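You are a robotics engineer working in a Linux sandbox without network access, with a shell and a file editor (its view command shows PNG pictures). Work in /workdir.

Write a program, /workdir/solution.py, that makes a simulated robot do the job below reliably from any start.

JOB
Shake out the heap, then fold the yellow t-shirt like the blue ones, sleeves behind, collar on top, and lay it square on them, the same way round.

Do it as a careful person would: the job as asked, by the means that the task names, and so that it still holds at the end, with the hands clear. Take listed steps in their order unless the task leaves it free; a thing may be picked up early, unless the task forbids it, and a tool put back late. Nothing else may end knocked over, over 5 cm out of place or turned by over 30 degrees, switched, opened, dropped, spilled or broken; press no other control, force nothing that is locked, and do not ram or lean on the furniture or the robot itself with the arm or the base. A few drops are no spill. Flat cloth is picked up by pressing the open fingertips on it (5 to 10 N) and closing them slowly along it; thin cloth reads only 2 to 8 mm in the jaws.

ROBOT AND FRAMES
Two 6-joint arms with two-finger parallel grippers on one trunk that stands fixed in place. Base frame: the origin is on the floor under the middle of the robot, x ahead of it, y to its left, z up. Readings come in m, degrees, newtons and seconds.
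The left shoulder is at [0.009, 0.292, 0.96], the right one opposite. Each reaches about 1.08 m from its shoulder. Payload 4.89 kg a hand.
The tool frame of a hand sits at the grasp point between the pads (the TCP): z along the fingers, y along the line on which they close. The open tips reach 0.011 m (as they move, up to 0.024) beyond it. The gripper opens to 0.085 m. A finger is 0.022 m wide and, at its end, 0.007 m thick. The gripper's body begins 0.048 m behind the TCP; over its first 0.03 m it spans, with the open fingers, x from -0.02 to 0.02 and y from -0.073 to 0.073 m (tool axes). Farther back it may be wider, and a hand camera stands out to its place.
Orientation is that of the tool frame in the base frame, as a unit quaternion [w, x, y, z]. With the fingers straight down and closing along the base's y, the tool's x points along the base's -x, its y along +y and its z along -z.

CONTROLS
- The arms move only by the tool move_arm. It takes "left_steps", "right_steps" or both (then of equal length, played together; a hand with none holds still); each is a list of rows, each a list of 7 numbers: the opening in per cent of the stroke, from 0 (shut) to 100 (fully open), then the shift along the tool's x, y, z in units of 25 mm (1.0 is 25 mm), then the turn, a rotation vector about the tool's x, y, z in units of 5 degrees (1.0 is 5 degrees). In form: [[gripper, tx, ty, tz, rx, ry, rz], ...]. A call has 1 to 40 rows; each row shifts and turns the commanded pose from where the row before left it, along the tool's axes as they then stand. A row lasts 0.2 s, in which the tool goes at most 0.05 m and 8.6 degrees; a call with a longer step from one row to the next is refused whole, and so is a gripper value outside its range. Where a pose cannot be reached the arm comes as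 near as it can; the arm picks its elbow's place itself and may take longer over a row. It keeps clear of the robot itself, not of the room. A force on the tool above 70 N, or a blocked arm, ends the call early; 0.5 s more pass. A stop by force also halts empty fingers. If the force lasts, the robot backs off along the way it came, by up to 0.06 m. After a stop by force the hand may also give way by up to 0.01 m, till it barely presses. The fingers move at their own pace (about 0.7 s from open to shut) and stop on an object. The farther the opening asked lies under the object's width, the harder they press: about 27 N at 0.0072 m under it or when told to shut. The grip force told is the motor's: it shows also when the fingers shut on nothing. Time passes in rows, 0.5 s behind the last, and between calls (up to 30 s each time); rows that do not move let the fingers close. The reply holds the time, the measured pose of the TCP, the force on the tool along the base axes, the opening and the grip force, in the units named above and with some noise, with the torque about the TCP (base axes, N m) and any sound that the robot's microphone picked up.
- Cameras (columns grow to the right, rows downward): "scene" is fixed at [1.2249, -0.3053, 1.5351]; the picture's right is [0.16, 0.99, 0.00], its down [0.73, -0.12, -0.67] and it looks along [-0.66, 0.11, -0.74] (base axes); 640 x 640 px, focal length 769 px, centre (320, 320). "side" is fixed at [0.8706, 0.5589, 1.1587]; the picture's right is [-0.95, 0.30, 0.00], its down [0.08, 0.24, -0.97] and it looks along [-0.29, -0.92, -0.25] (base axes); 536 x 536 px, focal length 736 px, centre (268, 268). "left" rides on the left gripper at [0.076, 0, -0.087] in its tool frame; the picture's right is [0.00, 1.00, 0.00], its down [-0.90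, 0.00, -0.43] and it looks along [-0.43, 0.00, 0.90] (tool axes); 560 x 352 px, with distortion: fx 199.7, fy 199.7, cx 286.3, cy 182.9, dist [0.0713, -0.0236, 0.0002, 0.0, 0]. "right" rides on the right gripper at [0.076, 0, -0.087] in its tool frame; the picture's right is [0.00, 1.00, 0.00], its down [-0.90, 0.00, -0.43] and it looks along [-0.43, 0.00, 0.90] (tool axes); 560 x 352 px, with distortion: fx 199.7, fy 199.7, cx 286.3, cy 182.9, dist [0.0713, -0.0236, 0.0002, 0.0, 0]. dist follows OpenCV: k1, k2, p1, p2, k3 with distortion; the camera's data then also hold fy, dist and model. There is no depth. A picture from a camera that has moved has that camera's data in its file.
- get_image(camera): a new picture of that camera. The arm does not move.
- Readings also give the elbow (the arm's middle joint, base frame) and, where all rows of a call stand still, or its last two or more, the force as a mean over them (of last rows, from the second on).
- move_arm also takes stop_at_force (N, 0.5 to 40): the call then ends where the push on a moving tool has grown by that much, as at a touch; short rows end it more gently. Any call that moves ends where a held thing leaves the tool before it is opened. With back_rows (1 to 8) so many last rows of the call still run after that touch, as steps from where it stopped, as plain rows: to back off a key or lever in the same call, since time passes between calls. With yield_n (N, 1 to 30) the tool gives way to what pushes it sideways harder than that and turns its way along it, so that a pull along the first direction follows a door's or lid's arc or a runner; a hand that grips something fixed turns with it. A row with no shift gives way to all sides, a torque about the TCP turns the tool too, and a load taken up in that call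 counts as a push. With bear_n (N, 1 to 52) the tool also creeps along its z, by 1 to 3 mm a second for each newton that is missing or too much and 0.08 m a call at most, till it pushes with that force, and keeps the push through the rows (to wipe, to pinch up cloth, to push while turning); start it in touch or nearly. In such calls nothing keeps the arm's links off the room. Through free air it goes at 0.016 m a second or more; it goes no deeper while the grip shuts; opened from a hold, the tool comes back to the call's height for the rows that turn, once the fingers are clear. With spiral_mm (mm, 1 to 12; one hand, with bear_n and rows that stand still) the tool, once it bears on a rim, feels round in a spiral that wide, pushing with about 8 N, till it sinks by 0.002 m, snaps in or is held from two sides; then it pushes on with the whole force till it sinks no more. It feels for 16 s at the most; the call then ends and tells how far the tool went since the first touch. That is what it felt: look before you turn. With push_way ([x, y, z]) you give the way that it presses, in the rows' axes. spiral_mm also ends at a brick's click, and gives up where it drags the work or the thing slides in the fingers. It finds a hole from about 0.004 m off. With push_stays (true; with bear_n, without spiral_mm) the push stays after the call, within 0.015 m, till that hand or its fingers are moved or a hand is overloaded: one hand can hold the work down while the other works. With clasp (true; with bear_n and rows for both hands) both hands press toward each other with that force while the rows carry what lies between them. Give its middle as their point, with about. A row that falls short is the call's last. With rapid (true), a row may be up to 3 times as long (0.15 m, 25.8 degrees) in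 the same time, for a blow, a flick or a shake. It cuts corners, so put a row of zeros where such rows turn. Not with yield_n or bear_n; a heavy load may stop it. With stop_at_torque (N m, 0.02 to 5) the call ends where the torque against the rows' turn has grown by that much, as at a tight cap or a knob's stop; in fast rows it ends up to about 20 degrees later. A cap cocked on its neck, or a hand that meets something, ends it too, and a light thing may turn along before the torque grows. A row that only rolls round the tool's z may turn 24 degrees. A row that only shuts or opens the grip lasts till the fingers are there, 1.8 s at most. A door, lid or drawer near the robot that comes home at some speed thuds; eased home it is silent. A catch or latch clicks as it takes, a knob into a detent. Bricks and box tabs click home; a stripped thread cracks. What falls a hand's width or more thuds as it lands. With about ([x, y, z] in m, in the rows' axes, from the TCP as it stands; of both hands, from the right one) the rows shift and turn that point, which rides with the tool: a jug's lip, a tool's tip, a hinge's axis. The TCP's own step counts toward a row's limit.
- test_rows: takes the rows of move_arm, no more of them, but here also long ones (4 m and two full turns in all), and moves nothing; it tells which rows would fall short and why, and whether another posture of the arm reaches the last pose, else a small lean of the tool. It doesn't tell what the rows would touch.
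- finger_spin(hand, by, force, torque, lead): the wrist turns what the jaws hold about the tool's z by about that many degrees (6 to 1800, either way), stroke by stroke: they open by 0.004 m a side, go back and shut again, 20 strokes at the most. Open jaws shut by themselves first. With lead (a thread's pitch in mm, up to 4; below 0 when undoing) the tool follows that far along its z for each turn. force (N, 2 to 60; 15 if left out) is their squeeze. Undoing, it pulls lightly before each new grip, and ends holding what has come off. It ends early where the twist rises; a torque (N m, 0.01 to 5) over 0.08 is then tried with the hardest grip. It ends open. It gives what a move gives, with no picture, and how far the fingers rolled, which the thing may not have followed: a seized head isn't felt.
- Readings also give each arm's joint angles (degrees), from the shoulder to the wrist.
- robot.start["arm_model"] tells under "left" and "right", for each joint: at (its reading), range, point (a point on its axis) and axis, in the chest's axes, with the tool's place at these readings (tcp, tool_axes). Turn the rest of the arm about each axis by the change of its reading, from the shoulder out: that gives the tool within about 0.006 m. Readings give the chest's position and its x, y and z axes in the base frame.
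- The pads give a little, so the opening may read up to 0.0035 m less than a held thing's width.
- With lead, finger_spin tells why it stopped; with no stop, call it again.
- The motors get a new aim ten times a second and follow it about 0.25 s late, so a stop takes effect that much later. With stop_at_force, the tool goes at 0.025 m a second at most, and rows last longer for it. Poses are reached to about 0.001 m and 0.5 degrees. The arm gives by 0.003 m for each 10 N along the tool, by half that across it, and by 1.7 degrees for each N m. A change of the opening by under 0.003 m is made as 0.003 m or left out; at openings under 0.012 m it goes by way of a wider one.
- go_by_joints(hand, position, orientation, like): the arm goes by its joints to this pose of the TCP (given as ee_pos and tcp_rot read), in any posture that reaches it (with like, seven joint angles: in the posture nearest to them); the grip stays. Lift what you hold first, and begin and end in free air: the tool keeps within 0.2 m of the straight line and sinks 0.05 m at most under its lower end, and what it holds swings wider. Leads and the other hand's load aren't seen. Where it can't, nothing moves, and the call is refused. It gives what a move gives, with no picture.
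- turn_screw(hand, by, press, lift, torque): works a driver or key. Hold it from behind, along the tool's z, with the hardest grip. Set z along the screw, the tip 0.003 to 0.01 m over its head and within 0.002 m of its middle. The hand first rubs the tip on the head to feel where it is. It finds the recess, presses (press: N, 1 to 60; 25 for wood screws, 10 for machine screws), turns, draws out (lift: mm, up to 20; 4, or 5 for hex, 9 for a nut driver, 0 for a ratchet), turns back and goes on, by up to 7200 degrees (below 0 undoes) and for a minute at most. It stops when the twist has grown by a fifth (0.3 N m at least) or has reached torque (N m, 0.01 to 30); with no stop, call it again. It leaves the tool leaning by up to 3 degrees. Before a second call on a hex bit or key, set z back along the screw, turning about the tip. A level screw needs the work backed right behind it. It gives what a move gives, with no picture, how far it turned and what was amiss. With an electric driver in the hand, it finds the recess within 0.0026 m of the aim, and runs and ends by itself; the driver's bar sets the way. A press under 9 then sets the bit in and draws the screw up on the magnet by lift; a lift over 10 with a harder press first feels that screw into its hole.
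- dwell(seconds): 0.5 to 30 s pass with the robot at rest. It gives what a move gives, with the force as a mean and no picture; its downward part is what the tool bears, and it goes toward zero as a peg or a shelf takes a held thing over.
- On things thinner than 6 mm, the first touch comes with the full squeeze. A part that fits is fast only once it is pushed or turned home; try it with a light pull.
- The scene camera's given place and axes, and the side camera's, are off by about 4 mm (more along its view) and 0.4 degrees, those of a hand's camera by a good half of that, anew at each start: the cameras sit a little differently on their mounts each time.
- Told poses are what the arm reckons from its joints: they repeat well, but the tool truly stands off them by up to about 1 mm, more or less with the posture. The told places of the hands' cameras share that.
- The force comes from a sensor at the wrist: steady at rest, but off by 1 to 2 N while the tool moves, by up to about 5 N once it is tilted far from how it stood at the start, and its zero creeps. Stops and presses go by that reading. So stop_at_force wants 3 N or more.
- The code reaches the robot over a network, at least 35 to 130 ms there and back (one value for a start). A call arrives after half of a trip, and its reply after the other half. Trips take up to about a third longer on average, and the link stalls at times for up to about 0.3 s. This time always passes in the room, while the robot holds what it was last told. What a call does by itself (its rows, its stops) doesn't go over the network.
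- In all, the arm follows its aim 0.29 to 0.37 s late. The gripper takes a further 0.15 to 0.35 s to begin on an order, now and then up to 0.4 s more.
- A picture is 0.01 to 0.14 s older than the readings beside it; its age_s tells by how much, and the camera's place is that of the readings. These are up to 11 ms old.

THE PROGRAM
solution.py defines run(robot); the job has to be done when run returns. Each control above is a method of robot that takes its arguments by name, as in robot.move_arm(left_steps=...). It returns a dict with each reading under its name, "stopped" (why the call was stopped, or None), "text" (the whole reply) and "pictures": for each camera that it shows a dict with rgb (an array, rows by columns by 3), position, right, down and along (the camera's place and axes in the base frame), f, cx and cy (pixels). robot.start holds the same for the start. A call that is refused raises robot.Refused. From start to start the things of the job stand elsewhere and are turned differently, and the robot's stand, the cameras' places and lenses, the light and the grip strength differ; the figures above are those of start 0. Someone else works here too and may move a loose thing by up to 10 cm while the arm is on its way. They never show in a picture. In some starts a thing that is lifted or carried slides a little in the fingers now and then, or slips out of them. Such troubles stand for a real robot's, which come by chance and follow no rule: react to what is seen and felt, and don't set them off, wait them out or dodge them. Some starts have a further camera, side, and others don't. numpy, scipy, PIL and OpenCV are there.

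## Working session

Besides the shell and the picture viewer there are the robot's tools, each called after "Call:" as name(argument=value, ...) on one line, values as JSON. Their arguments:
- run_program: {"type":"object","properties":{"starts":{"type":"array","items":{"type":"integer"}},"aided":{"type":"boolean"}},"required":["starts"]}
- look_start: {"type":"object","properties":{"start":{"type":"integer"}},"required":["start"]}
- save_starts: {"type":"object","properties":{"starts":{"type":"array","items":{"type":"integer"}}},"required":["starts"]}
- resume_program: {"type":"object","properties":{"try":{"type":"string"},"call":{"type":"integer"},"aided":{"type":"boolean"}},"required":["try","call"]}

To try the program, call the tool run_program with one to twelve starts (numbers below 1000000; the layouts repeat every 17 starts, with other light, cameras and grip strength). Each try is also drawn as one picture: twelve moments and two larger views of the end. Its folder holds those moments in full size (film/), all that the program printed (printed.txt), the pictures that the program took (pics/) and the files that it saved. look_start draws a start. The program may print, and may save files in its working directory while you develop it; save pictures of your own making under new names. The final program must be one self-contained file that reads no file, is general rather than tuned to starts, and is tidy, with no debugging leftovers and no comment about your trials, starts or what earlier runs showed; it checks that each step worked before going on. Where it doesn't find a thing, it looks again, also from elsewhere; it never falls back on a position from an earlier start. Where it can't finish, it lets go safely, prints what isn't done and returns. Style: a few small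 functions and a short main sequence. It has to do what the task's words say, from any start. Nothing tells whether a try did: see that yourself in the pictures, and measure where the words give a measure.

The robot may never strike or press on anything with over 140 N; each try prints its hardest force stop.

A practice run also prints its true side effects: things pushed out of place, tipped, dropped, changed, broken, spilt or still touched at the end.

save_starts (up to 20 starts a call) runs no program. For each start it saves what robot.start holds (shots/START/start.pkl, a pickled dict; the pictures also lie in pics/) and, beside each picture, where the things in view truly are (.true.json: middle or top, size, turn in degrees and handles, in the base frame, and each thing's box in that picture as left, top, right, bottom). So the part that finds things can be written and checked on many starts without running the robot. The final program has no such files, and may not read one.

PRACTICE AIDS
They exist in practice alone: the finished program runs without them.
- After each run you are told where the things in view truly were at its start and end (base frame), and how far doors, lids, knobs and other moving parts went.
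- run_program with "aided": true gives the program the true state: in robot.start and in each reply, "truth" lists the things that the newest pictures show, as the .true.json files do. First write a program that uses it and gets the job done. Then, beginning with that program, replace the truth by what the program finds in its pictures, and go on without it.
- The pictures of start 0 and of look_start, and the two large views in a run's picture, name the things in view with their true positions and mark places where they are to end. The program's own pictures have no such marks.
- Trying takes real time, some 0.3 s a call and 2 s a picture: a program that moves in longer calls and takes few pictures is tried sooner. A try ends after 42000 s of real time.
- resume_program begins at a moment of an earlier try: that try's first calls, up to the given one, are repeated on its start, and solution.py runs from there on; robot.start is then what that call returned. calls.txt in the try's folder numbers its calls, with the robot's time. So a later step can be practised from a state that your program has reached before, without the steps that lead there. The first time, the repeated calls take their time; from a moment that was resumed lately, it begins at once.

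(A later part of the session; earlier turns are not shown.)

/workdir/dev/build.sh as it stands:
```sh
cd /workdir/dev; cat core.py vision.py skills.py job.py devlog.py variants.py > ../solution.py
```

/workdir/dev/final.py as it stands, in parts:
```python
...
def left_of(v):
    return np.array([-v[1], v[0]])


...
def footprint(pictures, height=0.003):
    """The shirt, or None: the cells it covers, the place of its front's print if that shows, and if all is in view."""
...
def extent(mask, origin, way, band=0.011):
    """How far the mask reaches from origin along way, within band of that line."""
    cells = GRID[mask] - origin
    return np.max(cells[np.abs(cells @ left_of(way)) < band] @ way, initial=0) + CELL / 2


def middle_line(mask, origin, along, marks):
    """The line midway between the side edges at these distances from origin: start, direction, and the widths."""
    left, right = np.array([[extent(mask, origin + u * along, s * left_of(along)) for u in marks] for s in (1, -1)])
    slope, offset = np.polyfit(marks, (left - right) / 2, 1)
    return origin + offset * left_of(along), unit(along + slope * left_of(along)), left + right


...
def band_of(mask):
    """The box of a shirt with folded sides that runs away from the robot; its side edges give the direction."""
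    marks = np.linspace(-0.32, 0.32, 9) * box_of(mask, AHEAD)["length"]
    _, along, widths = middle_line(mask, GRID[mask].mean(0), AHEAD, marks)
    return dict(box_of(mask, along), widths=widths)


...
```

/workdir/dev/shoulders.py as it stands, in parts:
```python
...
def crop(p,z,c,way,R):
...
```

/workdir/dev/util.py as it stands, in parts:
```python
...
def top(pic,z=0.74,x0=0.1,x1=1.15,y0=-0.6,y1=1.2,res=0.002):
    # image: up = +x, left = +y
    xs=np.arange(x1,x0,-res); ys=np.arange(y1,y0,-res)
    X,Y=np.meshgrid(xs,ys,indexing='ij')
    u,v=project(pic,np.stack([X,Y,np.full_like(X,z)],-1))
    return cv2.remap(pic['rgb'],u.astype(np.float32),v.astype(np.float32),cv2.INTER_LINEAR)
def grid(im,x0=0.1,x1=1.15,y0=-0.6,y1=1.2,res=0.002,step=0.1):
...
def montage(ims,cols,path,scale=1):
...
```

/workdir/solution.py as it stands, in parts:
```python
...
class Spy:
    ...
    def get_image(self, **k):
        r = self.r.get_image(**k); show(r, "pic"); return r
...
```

View /tmp/a.png

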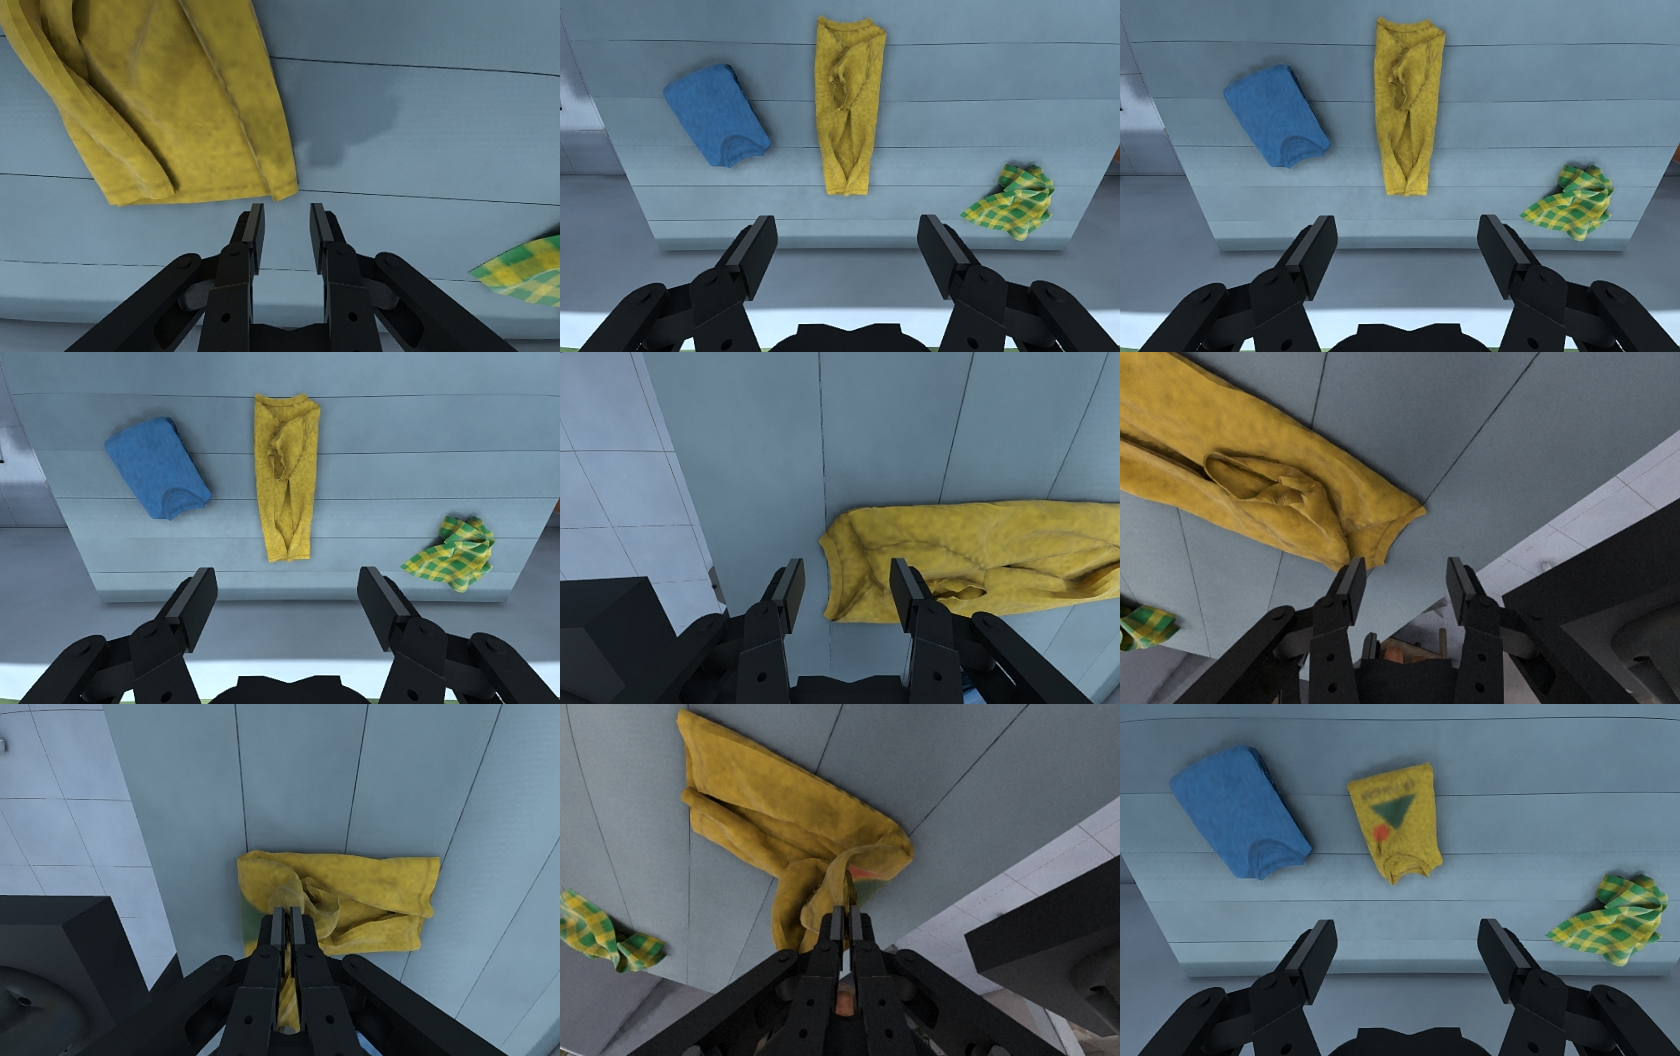

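```bash
cd /workdir/runs; wc -l 02[0-7]*/printed.txt | tail -70 | awk '{printf "%s:%s ", $2,$1}' | sed 's#/printed.txt##g'; echo; f=$(ls 026*/printed.txt | head -1); tail -60 $f | cut -c1-200
```

```text
020_start530630:2 020_start545259:2 020_start621952:2 020_start707178:2 020_start707386:2 020_start763907:2 020_start873167:2 021_start292565:2 021_start325284:2 021_start467346:2 021_start511085:2 021_start544860:2 021_start55610:2 021_start623186:2 021_start656868:2 021_start718609:2 021_start724480:2 021_start948779:2 021_start973246:2 022_start338891:2 022_start362429:2 022_start476423:2 022_start510114:2 022_start594288:2 022_start609289:2 022_start625036:2 022_start669719:2 022_start787467:2 022_start802782:2 022_start84727:2 022_start890038:2 023_start84727:2 024_start84727:2 025_start109135:1 025_start17495:2 025_start210061:2 025_start275468:2 025_start430613:2 025_start435517:2 025_start549108:2 025_start606692:2 025_start638400:2 025_start651719:2 025_start736547:2 025_start950097:2 026_start131352:4 026_start149718:2 026_start265774:2 026_start372941:2 026_start485613:2 026_start576856:2 026_start587219:4 026_start637067:2 026_start686619:2 026_start709408:2 026_start738052:2 026_start975124:4 027_start122387:2 027_start16807:1 027_start206133:2 027_start360981:1 027_start445970:2 027_start454137:2 027_start518709:2 027_start698831:2 027_start731648:1 027_start884704:1 027_start899551:2 027_start90365:1 total:148 
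A step failed: the shirt would not lie flat.
A step failed: the shirt would not lie flat.
A step failed: the shirt would not lie flat.
Not done: the yellow shirt does not lie folded on the blue ones.
```

```bash
cd /workdir/runs; python - <<'E'
from PIL import Image
fs=[('031_start849094','128_left',(180,60,440,320)),('031_start849094','132_left',(130,60,390,320)),('031_start849094','145_left',(210,10,370,170)),('032_start803959','132_left',(200,80,460,340)),('032_start803959','124_left',(230,100,430,300)),('032_start803959','125_right',(160,80,360,280))]
o=Image.new('RGB',(1560,1040))
for i,(r,f,b) in enumerate(fs): o.paste(Image.open(f'{r}/pics/{f}.png').crop(b).resize((520,520),Image.LANCZOS),((i%3)*520,(i//3)*520))
o.save('/tmp/a.png')
E
```

```text
(no output)
```

View /tmp/a.png

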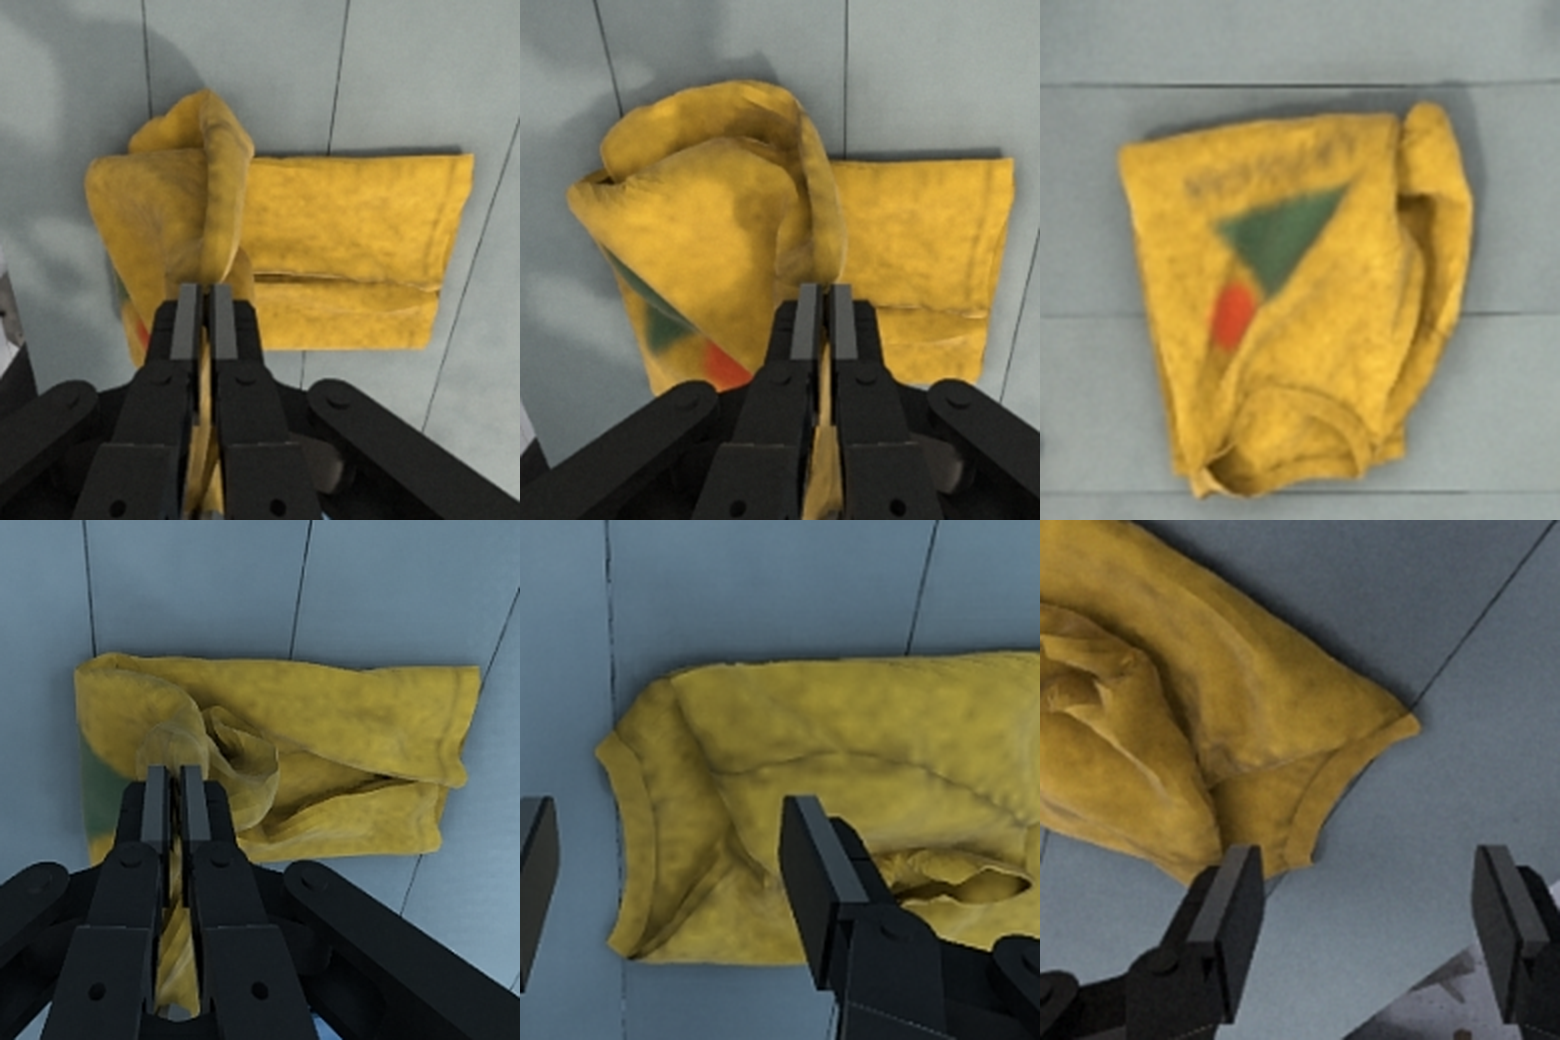

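```bash
cd /workdir/dev; cat util.py | head -40; cat > /tmp/m.py <<'E'
import sys; sys.path.insert(0,'/workdir/dev')
import json, numpy as np
from PIL import Image
from final import *
def load(p):
    d=json.load(open(p.replace('.png','.json'))); d={k:(np.array(v) if isinstance(v,list) else v) for k,v in d.items()}
    d['rgb']=np.array(Image.open(p).convert('RGB')); d['opening']=0.085; return d
np.set_printoptions(precision=3,suppress=True)
for p in sys.argv[1:]:
    shirt=footprint([load(p)]); mask=shirt['mask']; band=band_of(mask); way=band['along']
    print(p, 'band',band['middle'],way,round(band['length'],3),band['widths'])
    near_end = band["middle"] - (band["length"] / 2 - 0.04) * way
    middle, _, widths = middle_line(mask, near_end, way, (0, 0.02, 0.04, 0.06))
    aside = np.clip(widths.min() / 2 - 0.016, 0.058, 0.07)
    print(' widths',widths,'aside',aside,'reach',[round(float(extent(mask,middle+s*aside*left_of(way),-way)),3) for s in (1,-1)])
    for v in np.arange(0.09,-0.091,-0.01): print('  %.2f: %.3f'%(v,extent(mask,middle+v*left_of(way),-way,0.002)),end='')
    print()
E
python /tmp/m.py /workdir/runs/032_start803959/pics/121_left.png /workdir/runs/032_start803959/pics/148_left.png /workdir/runs/031_start849094/pics/145_left.png; ls /workdir/pics /workdir/shots | head -30; ls /tmp/*.png | head -50
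```

```text
import numpy as np, cv2, json, pickle
from PIL import Image
def project(pic, P):
    P=np.asarray(P,float); d=P-np.asarray(pic['position'])
    x=d@np.asarray(pic['right']); y=d@np.asarray(pic['down']); z=d@np.asarray(pic['along'])
    zz=np.maximum(z,1e-3); a=x/zz; b=y/zz
    ok=z>0.02
    if 'dist' in pic:
        k1,k2,p1,p2,k3=pic['dist']; r2=a*a+b*b
        ok&=r2<3.0
        g=1+k1*r2+k2*r2**2+k3*r2**3
        a,b=a*g+2*p1*a*b+p2*(r2+2*a*a), b*g+p1*(r2+2*b*b)+2*p2*a*b
    u=pic['f']*a+pic['cx']; v=pic.get('fy',pic['f'])*b+pic['cy']
    return np.where(ok,u,-1e4),np.where(ok,v,-1e4)
def top(pic,z=0.74,x0=0.1,x1=1.15,y0=-0.6,y1=1.2,res=0.002):
    # image: up = +x, left = +y
    xs=np.arange(x1,x0,-res); ys=np.arange(y1,y0,-res)
    X,Y=np.meshgrid(xs,ys,indexing='ij')
    u,v=project(pic,np.stack([X,Y,np.full_like(X,z)],-1))
    return cv2.remap(pic['rgb'],u.astype(np.float32),v.astype(np.float32),cv2.INTER_LINEAR)
def grid(im,x0=0.1,x1=1.15,y0=-0.6,y1=1.2,res=0.002,step=0.1):
    im=im.copy()
    for x in np.arange(np.ceil(x0/step)*step,x1,step):
        r=int(round((x1-x)/res)); 
        cv2.putText(im,f'{x:.2f}',(2,r),0,0.35,(255,0,0),1)
        for y in np.arange(np.ceil(y0/step)*step,y1,step):
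            c=int(round((y1-y)/res)); cv2.drawMarker(im,(c,r),(255,0,0),cv2.MARKER_CROSS,5,1)
    for y in np.arange(np.ceil(y0/step)*step,y1,step):
        c=int(round((y1-y)/res)); cv2.putText(im,f'{y:.1f}',(c-8,10),0,0.35,(255,0,0),1)
    return im
def load(path):
    p=json.load(open(path.replace('.png','.json')))
    p={k:(np.array(v) if isinstance(v,list) else v) for k,v in p.items()}
    p['rgb']=np.array(Image.open(path).convert('RGB')); return p
def montage(ims,cols,path,scale=1):
    h=max(i.shape[0] for i in ims); w=max(i.shape[1] for i in ims)
    rows=(len(ims)+cols-1)//cols
    M=np.zeros((rows*h,cols*w,3),np.uint8)
    for k,i in enumerate(ims):
        if i.ndim==2: i=np.dstack([i]*3)
/workdir/runs/032_start803959/pics/121_left.png band [0.562 0.548] [1.    0.009] 0.434 [0.16  0.162 0.16  0.16  0.16  0.158 0.154 0.146 0.142]
 widths [0.158 0.158 0.16  0.162] aside 0.06304236551767438 reach [0.035, 0.046]
  0.09: 0.001  0.08: 0.007  0.07: 0.027  0.06: 0.031  0.05: 0.037  0.04: 0.045  0.03: 0.043  0.02: 0.041  0.01: 0.039  0.00: 0.037  -0.01: 0.036  -0.02: 0.036  -0.03: 0.036  -0.04: 0.038  -0.05: 0.040  -0.06: 0.044  -0.07: 0.044  -0.08: 0.001  -0.09: 0.001
/workdir/runs/032_start803959/pics/148_left.png band [0.533 0.537] [0.976 0.218] 0.223 [0.172 0.172 0.172 0.168 0.164 0.164 0.162 0.166 0.158]
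 widths [0.168 0.166 0.164 0.162] aside 0.06504799373388552 reach [0.039, 0.041]
  0.09: 0.001  0.08: 0.038  0.07: 0.038  0.06: 0.039  0.05: 0.039  0.04: 0.039  0.03: 0.039  0.02: 0.039  0.01: 0.041  0.00: 0.039  -0.01: 0.041  -0.02: 0.040  -0.03: 0.040  -0.04: 0.040  -0.05: 0.041  -0.06: 0.040  -0.07: 0.041  -0.08: 0.038  -0.09: 0.001
/workdir/runs/031_start849094/pics/145_left.png band [0.471 0.544] [ 0.999 -0.038] 0.227 [0.21  0.21  0.208 0.206 0.202 0.2   0.188 0.178 0.166]
 widths [0.211 0.209 0.209 0.205] aside 0.07 reach [0.045, 0.028]
  0.09: 0.030  0.08: 0.043  0.07: 0.045  0.06: 0.043  0.05: 0.040  0.04: 0.040  0.03: 0.039  0.02: 0.039  0.01: 0.039  0.00: 0.038  -0.01: 0.036  -0.02: 0.035  -0.03: 0.035  -0.04: 0.033  -0.05: 0.030  -0.06: 0.028  -0.07: 0.026  -0.08: 0.023  -0.09: 0.023
/workdir/pics:
a.png
b.png

/workdir/shots:
0
1
10
11
12
13
14
15
16
2
3
4
5
6
7
8
9
/tmp/a.png
/tmp/a1.png
/tmp/a2.png
/tmp/b.png
/tmp/c.png
/tmp/e.png
/tmp/e1.png
/tmp/e2.png
/tmp/e27.png
/tmp/e28a.png
/tmp/e28b.png
/tmp/e3.png
/tmp/f.png
/tmp/f1.png
/tmp/f2.png
/tmp/h.png
/tmp/m_left.png
/tmp/m_right.png
/tmp/m_scene.png
/tmp/q.png
/tmp/q2.png
/tmp/r1.png
/tmp/rec.png
/tmp/s1.png
/tmp/s2.png
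/tmp/s3.png
/tmp/v1.png
/tmp/v2.png
/tmp/v3.png
/tmp/v4.png
/tmp/v_16807.png
/tmp/v_360981.png
/tmp/v_518709.png
/tmp/v_731648.png
/tmp/v_884704.png
/tmp/v_90365.png
```

```bash
cd /workdir/dev; cat > exp6.py <<'E'


# ---------------------------------------------------------------- DEV experiment
def run(robot):
    r = robot.get_image(camera="left")
    for t in r.get("truth", []):
        if "yellow" in t["name"]: print("    truth", t.get("own_corners"), t.get("neck"))
    print(r["clock"], r["left_ee_pos"], r["right_ee_pos"])
E
cat final.py exp6.py > ../solution.py
```

```text
(no output)
```

Call:
resume_program(try="030_start849094", call=94, aided=true)

```text
start 849094: the program crashed; ended at 150 s after 1 calls; force stops 0; side effects: none; picture: runs/033_start849094/film.png
truly, at the start (base frame, m): small yellow t-shirt middle [0.717, 0.096, 0.772], its own corners (two of the hem, then the upper outer ends) [[0.643, 0.066, 0.741], [0.709, 0.097, 0.741], [0.795, 0.018, 0.741], [0.64, 0.151, 0.741]], the middle of its top edge [0.804, 0.101, 0.745], 20% lying open; folded blue t-shirt middle [0.518, 0.242, 0.771], turned -70.0 degrees; folded blue t-shirt middle [0.521, 0.236, 0.75], turned -73.0 degrees
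truly, at the end (base frame, m): small yellow t-shirt middle [0.582, 0.547, 0.749], its own corners (two of the hem, then the upper outer ends) [[0.804, 0.536, 0.758], [0.801, 0.533, 0.749], [0.504, 0.56, 0.759], [0.506, 0.522, 0.773]], the middle of its top edge [0.381, 0.553, 0.742], 45% lying open
    truth [[0.804, 0.536, 0.758], [0.801, 0.533, 0.749], [0.504, 0.56, 0.759], [0.506, 0.522, 0.773]] [0.381, 0.553, 0.742]
Traceback (most recent call last):
  File "solution.py", line 1079, in run
    print(r["clock"], r["left_ee_pos"], r["right_ee_pos"])
          ~^^^^^^^^^
KeyError: 'clock'
```

```bash
cd /workdir/runs; ls 033_start849094/pics; f=$(ls 033_start849094/pics/*left.png | head -1); python /tmp/m.py $f; python - <<E
import sys; sys.path.insert(0,'/workdir/dev')
from util import *
a=top(load('$f'),0.745,0.3,0.85,0.4,0.7,0.0006)
b=top(load('032_start803959/pics/121_left.png'),0.745,0.3,0.85,0.4,0.7,0.0006)
Image.fromarray(np.hstack([grid(a,0.3,0.85,0.4,0.7,0.0006,0.05),grid(b,0.3,0.85,0.4,0.7,0.0006,0.05)])).save('/tmp/a.png')
E
```

```text
118_left.json
118_left.png
033_start849094/pics/118_left.png band [0.593 0.544] [ 1.    -0.001] 0.445 [0.156 0.158 0.16  0.158 0.162 0.162 0.164 0.164 0.164]
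 widths [0.15  0.154 0.156 0.156] aside 0.05900414114251688 reach [0.045, 0.045]
  0.09: 0.001  0.08: 0.001  0.07: 0.035  0.06: 0.045  0.05: 0.043  0.04: 0.039  0.03: 0.035  0.02: 0.033  0.01: 0.033  0.00: 0.033  -0.01: 0.035  -0.02: 0.037  -0.03: 0.041  -0.04: 0.047  -0.05: 0.045  -0.06: 0.035  -0.07: 0.023  -0.08: 0.001  -0.09: 0.001
```

View /tmp/a.png

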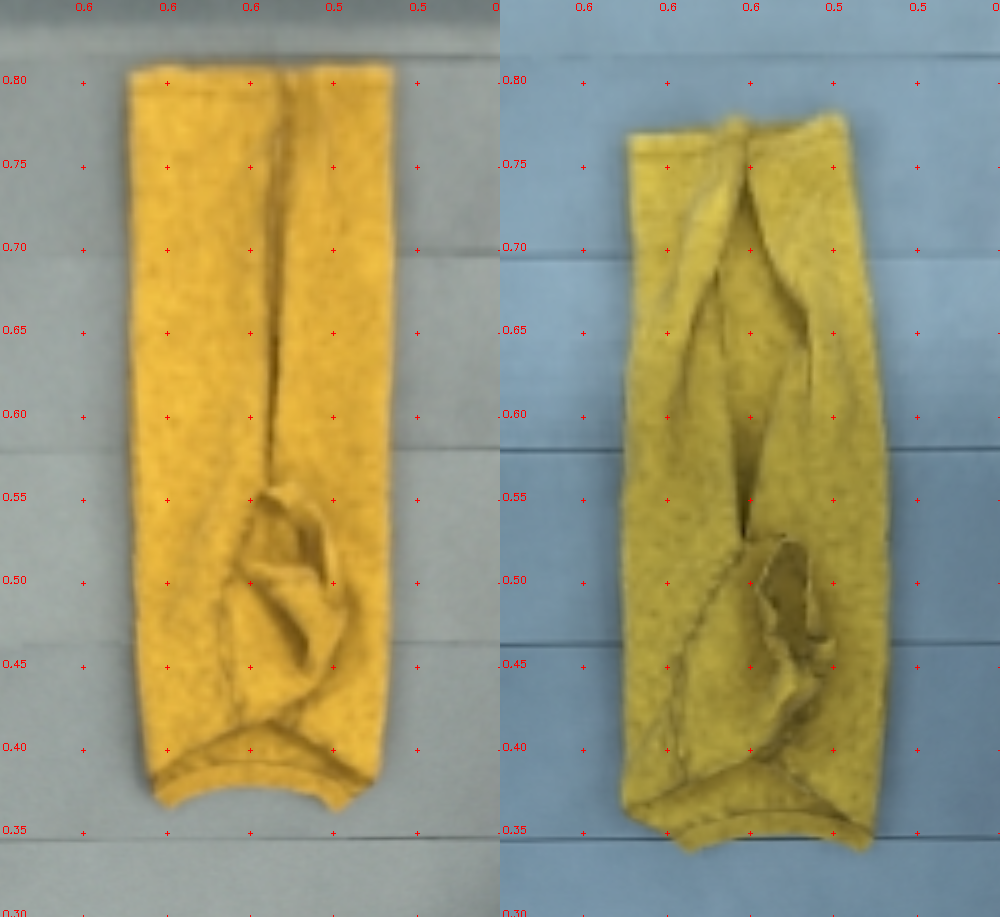

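```bash
cd /workdir/dev; for f in old_job4.py old_job6.py old_job8.py old_job10.py old_job12.py; do echo "=== $f"; awk '/^def fold_sides/,/^def [a-z_]+\(/{print}' $f | head -3; grep -n -A22 "^def fold_sides" $f | cut -c1-170; done | head -150; for r in ../runs/030*; do echo $r $(python - <<E
import re
c=[l.split() for l in open('$r/calls.txt')]
print(''.join('i' if x[3]=='get_image' else '.' for x in c if len(x)>3))
E
); done
```

```text
=== old_job4.py
def fold_sides(arms, flat, width):
156:def fold_sides(arms, flat, width):
157-    """Turn each sleeve onto the back, and after it the hem's corner on its side."""
158-    for out in (left_of(flat["along"]), -left_of(flat["along"])):
159-        retried(fold_sleeve, arms, flat, out, width / 2)
160-        retried(fold_corner, arms, flat, out, width / 2 - V.get("taper", 0.008))
161-
162-
163-def end_spots(shirt, band, way, bite, aside, height):
164-    """Spots for the two hands on the end of the band from which way leads into it."""
165-    lines = [band["middle"] + side * aside * left_of(band["along"]) for side in (1, -1)]
166-    reach = [extent(shirt["mask"], line, -way) for line in lines]
167-    return {hand: dict(edge_spot(line - max(reach) * way, way, bite + np.ptp(reach), height), yaw=yaw) for hand, line, yaw in zip(HANDS, lines, (-90, 90))}
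168-
169-
170-def fold_top(arms, flat):
171-    """Lay the collar half onto the hem half, drawing the hem within reach on the way; gives the place of the packet."""
172-    shirt = see_shirt(arms, flat["place"])
173-    band = band_of(shirt["mask"], -flat["along"])
174-    log("band", band, [[round(extent(shirt["mask"], flat["hem"] + u * flat["along"], s * left_of(flat["along"])), 3) for u in (0.02, 0.1, 0.2, 0.3, 0.38)] for s in (1
175-    way, bite = band["along"], 0.032
176-    if V.get("way") == "A":  # DEV
177-        edges = {h: band["middle"] + s * 0.062 * left_of(way) for h, s in zip(HANDS, (1, -1))}  # DEV
178-        edges = {h: e + way * extent(shirt["mask"], e, way) for h, e in edges.items()}  # DEV
=== old_job6.py
def fold_sides(arms, place, pile, body):
163:def fold_sides(arms, place, pile, body):
164-    """Turn each sleeve onto the back, then the hem's corner on its side, then whatever still stands out."""
165-    guide = dict(side=1, length=0.2, half=body / 2)
166-    for side in (-1, 1):
167-        for mark in (SLEEVE_MARK, HEM_MARK, TOP_MARK, SLEEVE_MARK, HEM_MARK):
168-            retried(fold_in, arms, place, pile, side, mark, guide)
169-            if side == 1:
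170-                guide = dict(side=-1, length=0.34, half=pile["width"] / 2)
171-
172-
173-def end_spots(shirt, band, bite, aside, height):
174-    """Spots for the two hands on the near end of the band."""
175-    way = band["along"]
176-    middle, _, _ = middle_line(shirt["mask"], band["middle"] - (band["length"] / 2 - 0.04) * way, way, (0, 0.02, 0.04, 0.06))
177-    lines = [middle + side * aside * left_of(way) for side in (1, -1)]
178-    reach = [extent(shirt["mask"], line, -way) for line in lines]
179-    return {hand: dict(edge_spot(line - max(reach) * way, way, bite + np.ptp(reach), height, 40, 6), yaw=yaw)
180-            for hand, line, yaw in zip(HANDS, lines, (-90, 90))}
181-
182-
183-def hem_seen(arms, way):
184-    """The middle of the hem, which lies ahead of the hands."""
185-    masks, _, seens = zip(*(shirt_in(arms.picture(hand), 0.008) for hand in HANDS))
=== old_job8.py
def fold_sides(arms, place, pile, body):
167:def fold_sides(arms, place, pile, body):
168-    """Turn each sleeve onto the back, then the hem's corner on its side, then whatever still stands out."""
169-    guides = {-1: dict(length=0.2, half=body / 2, tuck=0.012), 1: dict(length=0.34, half=pile["width"] / 2 - 0.003, tuck=0.019)}
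170-    for side, guide in guides.items():
171-        for mark in (SLEEVE_MARK, HEM_MARK, TOP_MARK, SLEEVE_MARK, HEM_MARK):
172-            retried(fold_in, arms, place, pile, side, mark, guide)
173-
174-
175-def end_spots(shirt, band, bite, aside, height):
176-    """Spots for the two hands on the near end of the band."""
177-    way = band["along"]
178-    middle, _, _ = middle_line(shirt["mask"], band["middle"] - (band["length"] / 2 - 0.04) * way, way, (0, 0.02, 0.04, 0.06))
179-    lines = [middle + side * aside * left_of(way) for side in (1, -1)]
180-    reach = [extent(shirt["mask"], line, -way) for line in lines]
181-    return {hand: dict(edge_spot(line - max(reach) * way, way, bite + np.ptp(reach), height, 40, 6), yaw=yaw)
182-            for hand, line, yaw in zip(HANDS, lines, (-90, 90))}
183-
184-
185-def slide_ahead(arms, place):
186-    """If the collar lies too near the robot for both hands, draw the shirt ahead under the left hand's fingertips."""
187-    band = band_of(see_shirt(arms, place)["mask"], AHEAD)
188-    way = band["along"]
189-    short = NEAREST + 0.035 - (band["middle"] - band["length"] / 2 * way)[0]
=== old_job10.py
def fold_sides(arms, place, pile, body):
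169:def fold_sides(arms, place, pile, body):
170-    """Turn each sleeve onto the back, then the hem's corner on its side, then whatever still stands out."""
171-    left_seam, right_fold = dict(length=0.2, left=body / 2), dict(length=0.34, left=-pile["width"] / 2)
172-    for side, guide in ((-1, left_seam), (1, right_fold)):
173-        retried(fold_in, arms, place, pile, side, SLEEVE_MARK, left_seam)
174-        for mark in (HEM_MARK, TOP_MARK, SLEEVE_MARK, HEM_MARK):
175-            retried(fold_in, arms, place, pile, side, mark, guide)
176-
177-
178-def end_spots(shirt, band, bite, aside, height):
179-    """Spots for the two hands on the near end of the band."""
180-    way = band["along"]
181-    middle, _, widths = middle_line(shirt["mask"], band["middle"] - (band["length"] / 2 - 0.04) * way, way, (0, 0.02, 0.04, 0.06))
182-    aside = np.clip(widths.min() / 2 - 0.016, 0.058, aside)
183-    lines = [middle + side * aside * left_of(way) for side in (1, -1)]
184-    reach = [extent(shirt["mask"], line, -way) for line in lines]
185-    return {hand: dict(edge_spot(line - max(reach) * way, way, bite + np.ptp(reach), height, 40, 6), yaw=yaw)
186-            for hand, line, yaw in zip(HANDS, lines, (-90, 90))}
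187-
188-
189-def slide_ahead(arms, place):
190-    """If the collar lies too near the robot for both hands, draw the shirt ahead under the left hand's fingertips."""
191-    band = band_of(see_shirt(arms, place)["mask"], AHEAD)
=== old_job12.py
def fold_sides(arms, place, pile, body):
176:def fold_sides(arms, place, pile, body):
177-    """Turn each sleeve onto the back, then the hem's corner on its side, then whatever still stands out."""
178-    left_seam, right_fold = dict(length=0.2, left=body / 2), dict(length=0.34, left=-pile["width"] / 2)
179-    for side, guide in ((-1, left_seam), (1, right_fold)):
180-        retried(fold_in, arms, place, pile, side, SLEEVE_MARK, left_seam)
181-        for mark in (HEM_MARK, TOP_MARK, SLEEVE_MARK, HEM_MARK):
182-            retried(fold_in, arms, place, pile, side, mark, guide)
183-
184-
185-def end_spots(shirt, band, bite, aside, height):
186-    """Spots for the two hands on the near end of the band."""
187-    way = band["along"]
188-    middle, _, widths = middle_line(shirt["mask"], band["middle"] - (band["length"] / 2 - 0.04) * way, way, (0, 0.02, 0.04, 0.06))
189-    aside = np.clip(widths.min() / 2 - 0.016, 0.058, aside)
190-    lines = [middle + side * aside * left_of(way) for side in (1, -1)]
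191-    reach = [extent(shirt["mask"], line, -way) for line in lines]
192-    return {hand: dict(edge_spot(line - max(reach) * way, way, bite + np.ptp(reach), height, 40, 6), yaw=yaw)
193-            for hand, line, yaw in zip(HANDS, lines, (-90, 90))}
194-
195-
196-def slide_ahead(arms, place):
197-    """If the collar lies too near the robot for both hands, draw the shirt ahead under the left hand's fingertips."""
198-    band = band_of(see_shirt(arms, place)["mask"], AHEAD)
../runs/030_start193464 .ii.i.i.i.ii.ii..........i.ii.........i.i.i.i.....i.i.i.....i.i.i.i.i.i.....i.i.....i.i.i.i.i.ii....ii.ii.ii...i.i.ii....ii....i
../runs/030_start198221 .ii.i.i.i.ii.ii..........i.ii.........i.i.i.i.....i.i.i.....i.i.i.i.i.i.i.i.i.....i.i.i.....i.i.i.i.i.i.i.i.i.i.ii.....ii.ii.ii...i.i.ii....ii....i
../runs/030_start457143 .ii.i.i.i.ii.ii..........i.ii.........i.i.i.i.....i.i.i.....i.i.i.i.i.i.i.i.....i.i.i.....i.i.i.i.i.i.i.i.i.i.ii....ii.ii.ii...i.i.ii....ii....i
../runs/030_start540758 .ii.i.i.i.ii.ii..........i.ii.........i.i.i.i.....i.i.i.....i.i.i.i.i.i.i.i.i.....i.i.i.....i.i.i.i.i.i.ii.....ii.ii.ii...i.i.ii....ii....i
../runs/030_start551904 .ii.i.i.i.ii.ii..........i.ii.........i.i.i.....i.i.....i.i.i.i.i.....i.i.....i.i.i.i.....i.ii.....ii.ii.ii...i.i.ii....ii....i
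../runs/030_start581315 .ii.i.i.i.ii.ii..........i.ii.........i.i.i.i.....i.i.i.....i.i.i.i.i.i.....i.i.i.....i.i.i.i.i.i.i.i.ii....ii.ii.ii...i.i.ii....ii....i
../runs/030_start592517 .ii.i.i.i.ii.ii..........i.ii.........i.ii.........i.i.i.i.....i.i.i.....i.i.i.i.i.i.i.i.i.....i.i.....i.i.i.i.....i.ii.....ii.ii.ii...i.i.ii....ii....i
../runs/030_start776449 .ii.i.i.i.ii.ii..........i.ii.........i.i.i.....i.i.....i.i.i.i.i.i.....i.i.....i.i.i.i.i.ii....ii.ii.ii...i.i.ii....ii....i
../runs/030_start803959 .ii.i.i.i.ii.ii..........i.ii.........i.i.i.....i.i.....i.i.i.i.i.....i.i.....i.i.i.i.....i.ii.....ii.ii.ii....i.i.ii....ii....i
../runs/030_start830877 .ii.i.i.i.ii.ii..........i.ii.........i.i.i.....i.i.....i.i.i.i.i.....i.i.....i.i.i.i.i.ii....ii.ii.ii...i.i.ii....ii....i
../runs/030_start849094 .ii.i.i.i.ii.ii..........i.ii.........i.i.i.i.....i.i.i.....i.i.i.i.i.....i.i.....i.i.i.i.....i.ii.....ii...i..i.i.i.ii...........i.i.ii............i.i.ii.....i.i.ii.........i.i.ii.........i.i.ii...........i.ii.........i.ii.........i.i.i.....i.i.....i.i.i.i.i.....i.i.....i.i.i.i.....i.ii.....ii.ii.ii...i.i.ii....ii....i
../runs/030_start948235 .ii.i.i.i.i.ii.ii..........i.ii.........i.i.i.....i.i.....i.i.i.i.i.....i.i.....i.i.i.i.i.ii....ii.ii.ii...i.i.ii....ii....i
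```

```bash
cd /workdir/runs; python - <<E
import sys; sys.path.insert(0,'/workdir/dev')
from util import *
a=[grid(top(load(f'032_start803959/pics/{n}.png'),0.745,0.25,0.8,0.36,0.82,0.001),0.25,0.8,0.36,0.82,0.001,0.05) for n in ('064_left','069_left','082_left','098_left','108_left','121_left')]
montage(a,3,'/tmp/a.png')
E
```

```text
(no output)
```

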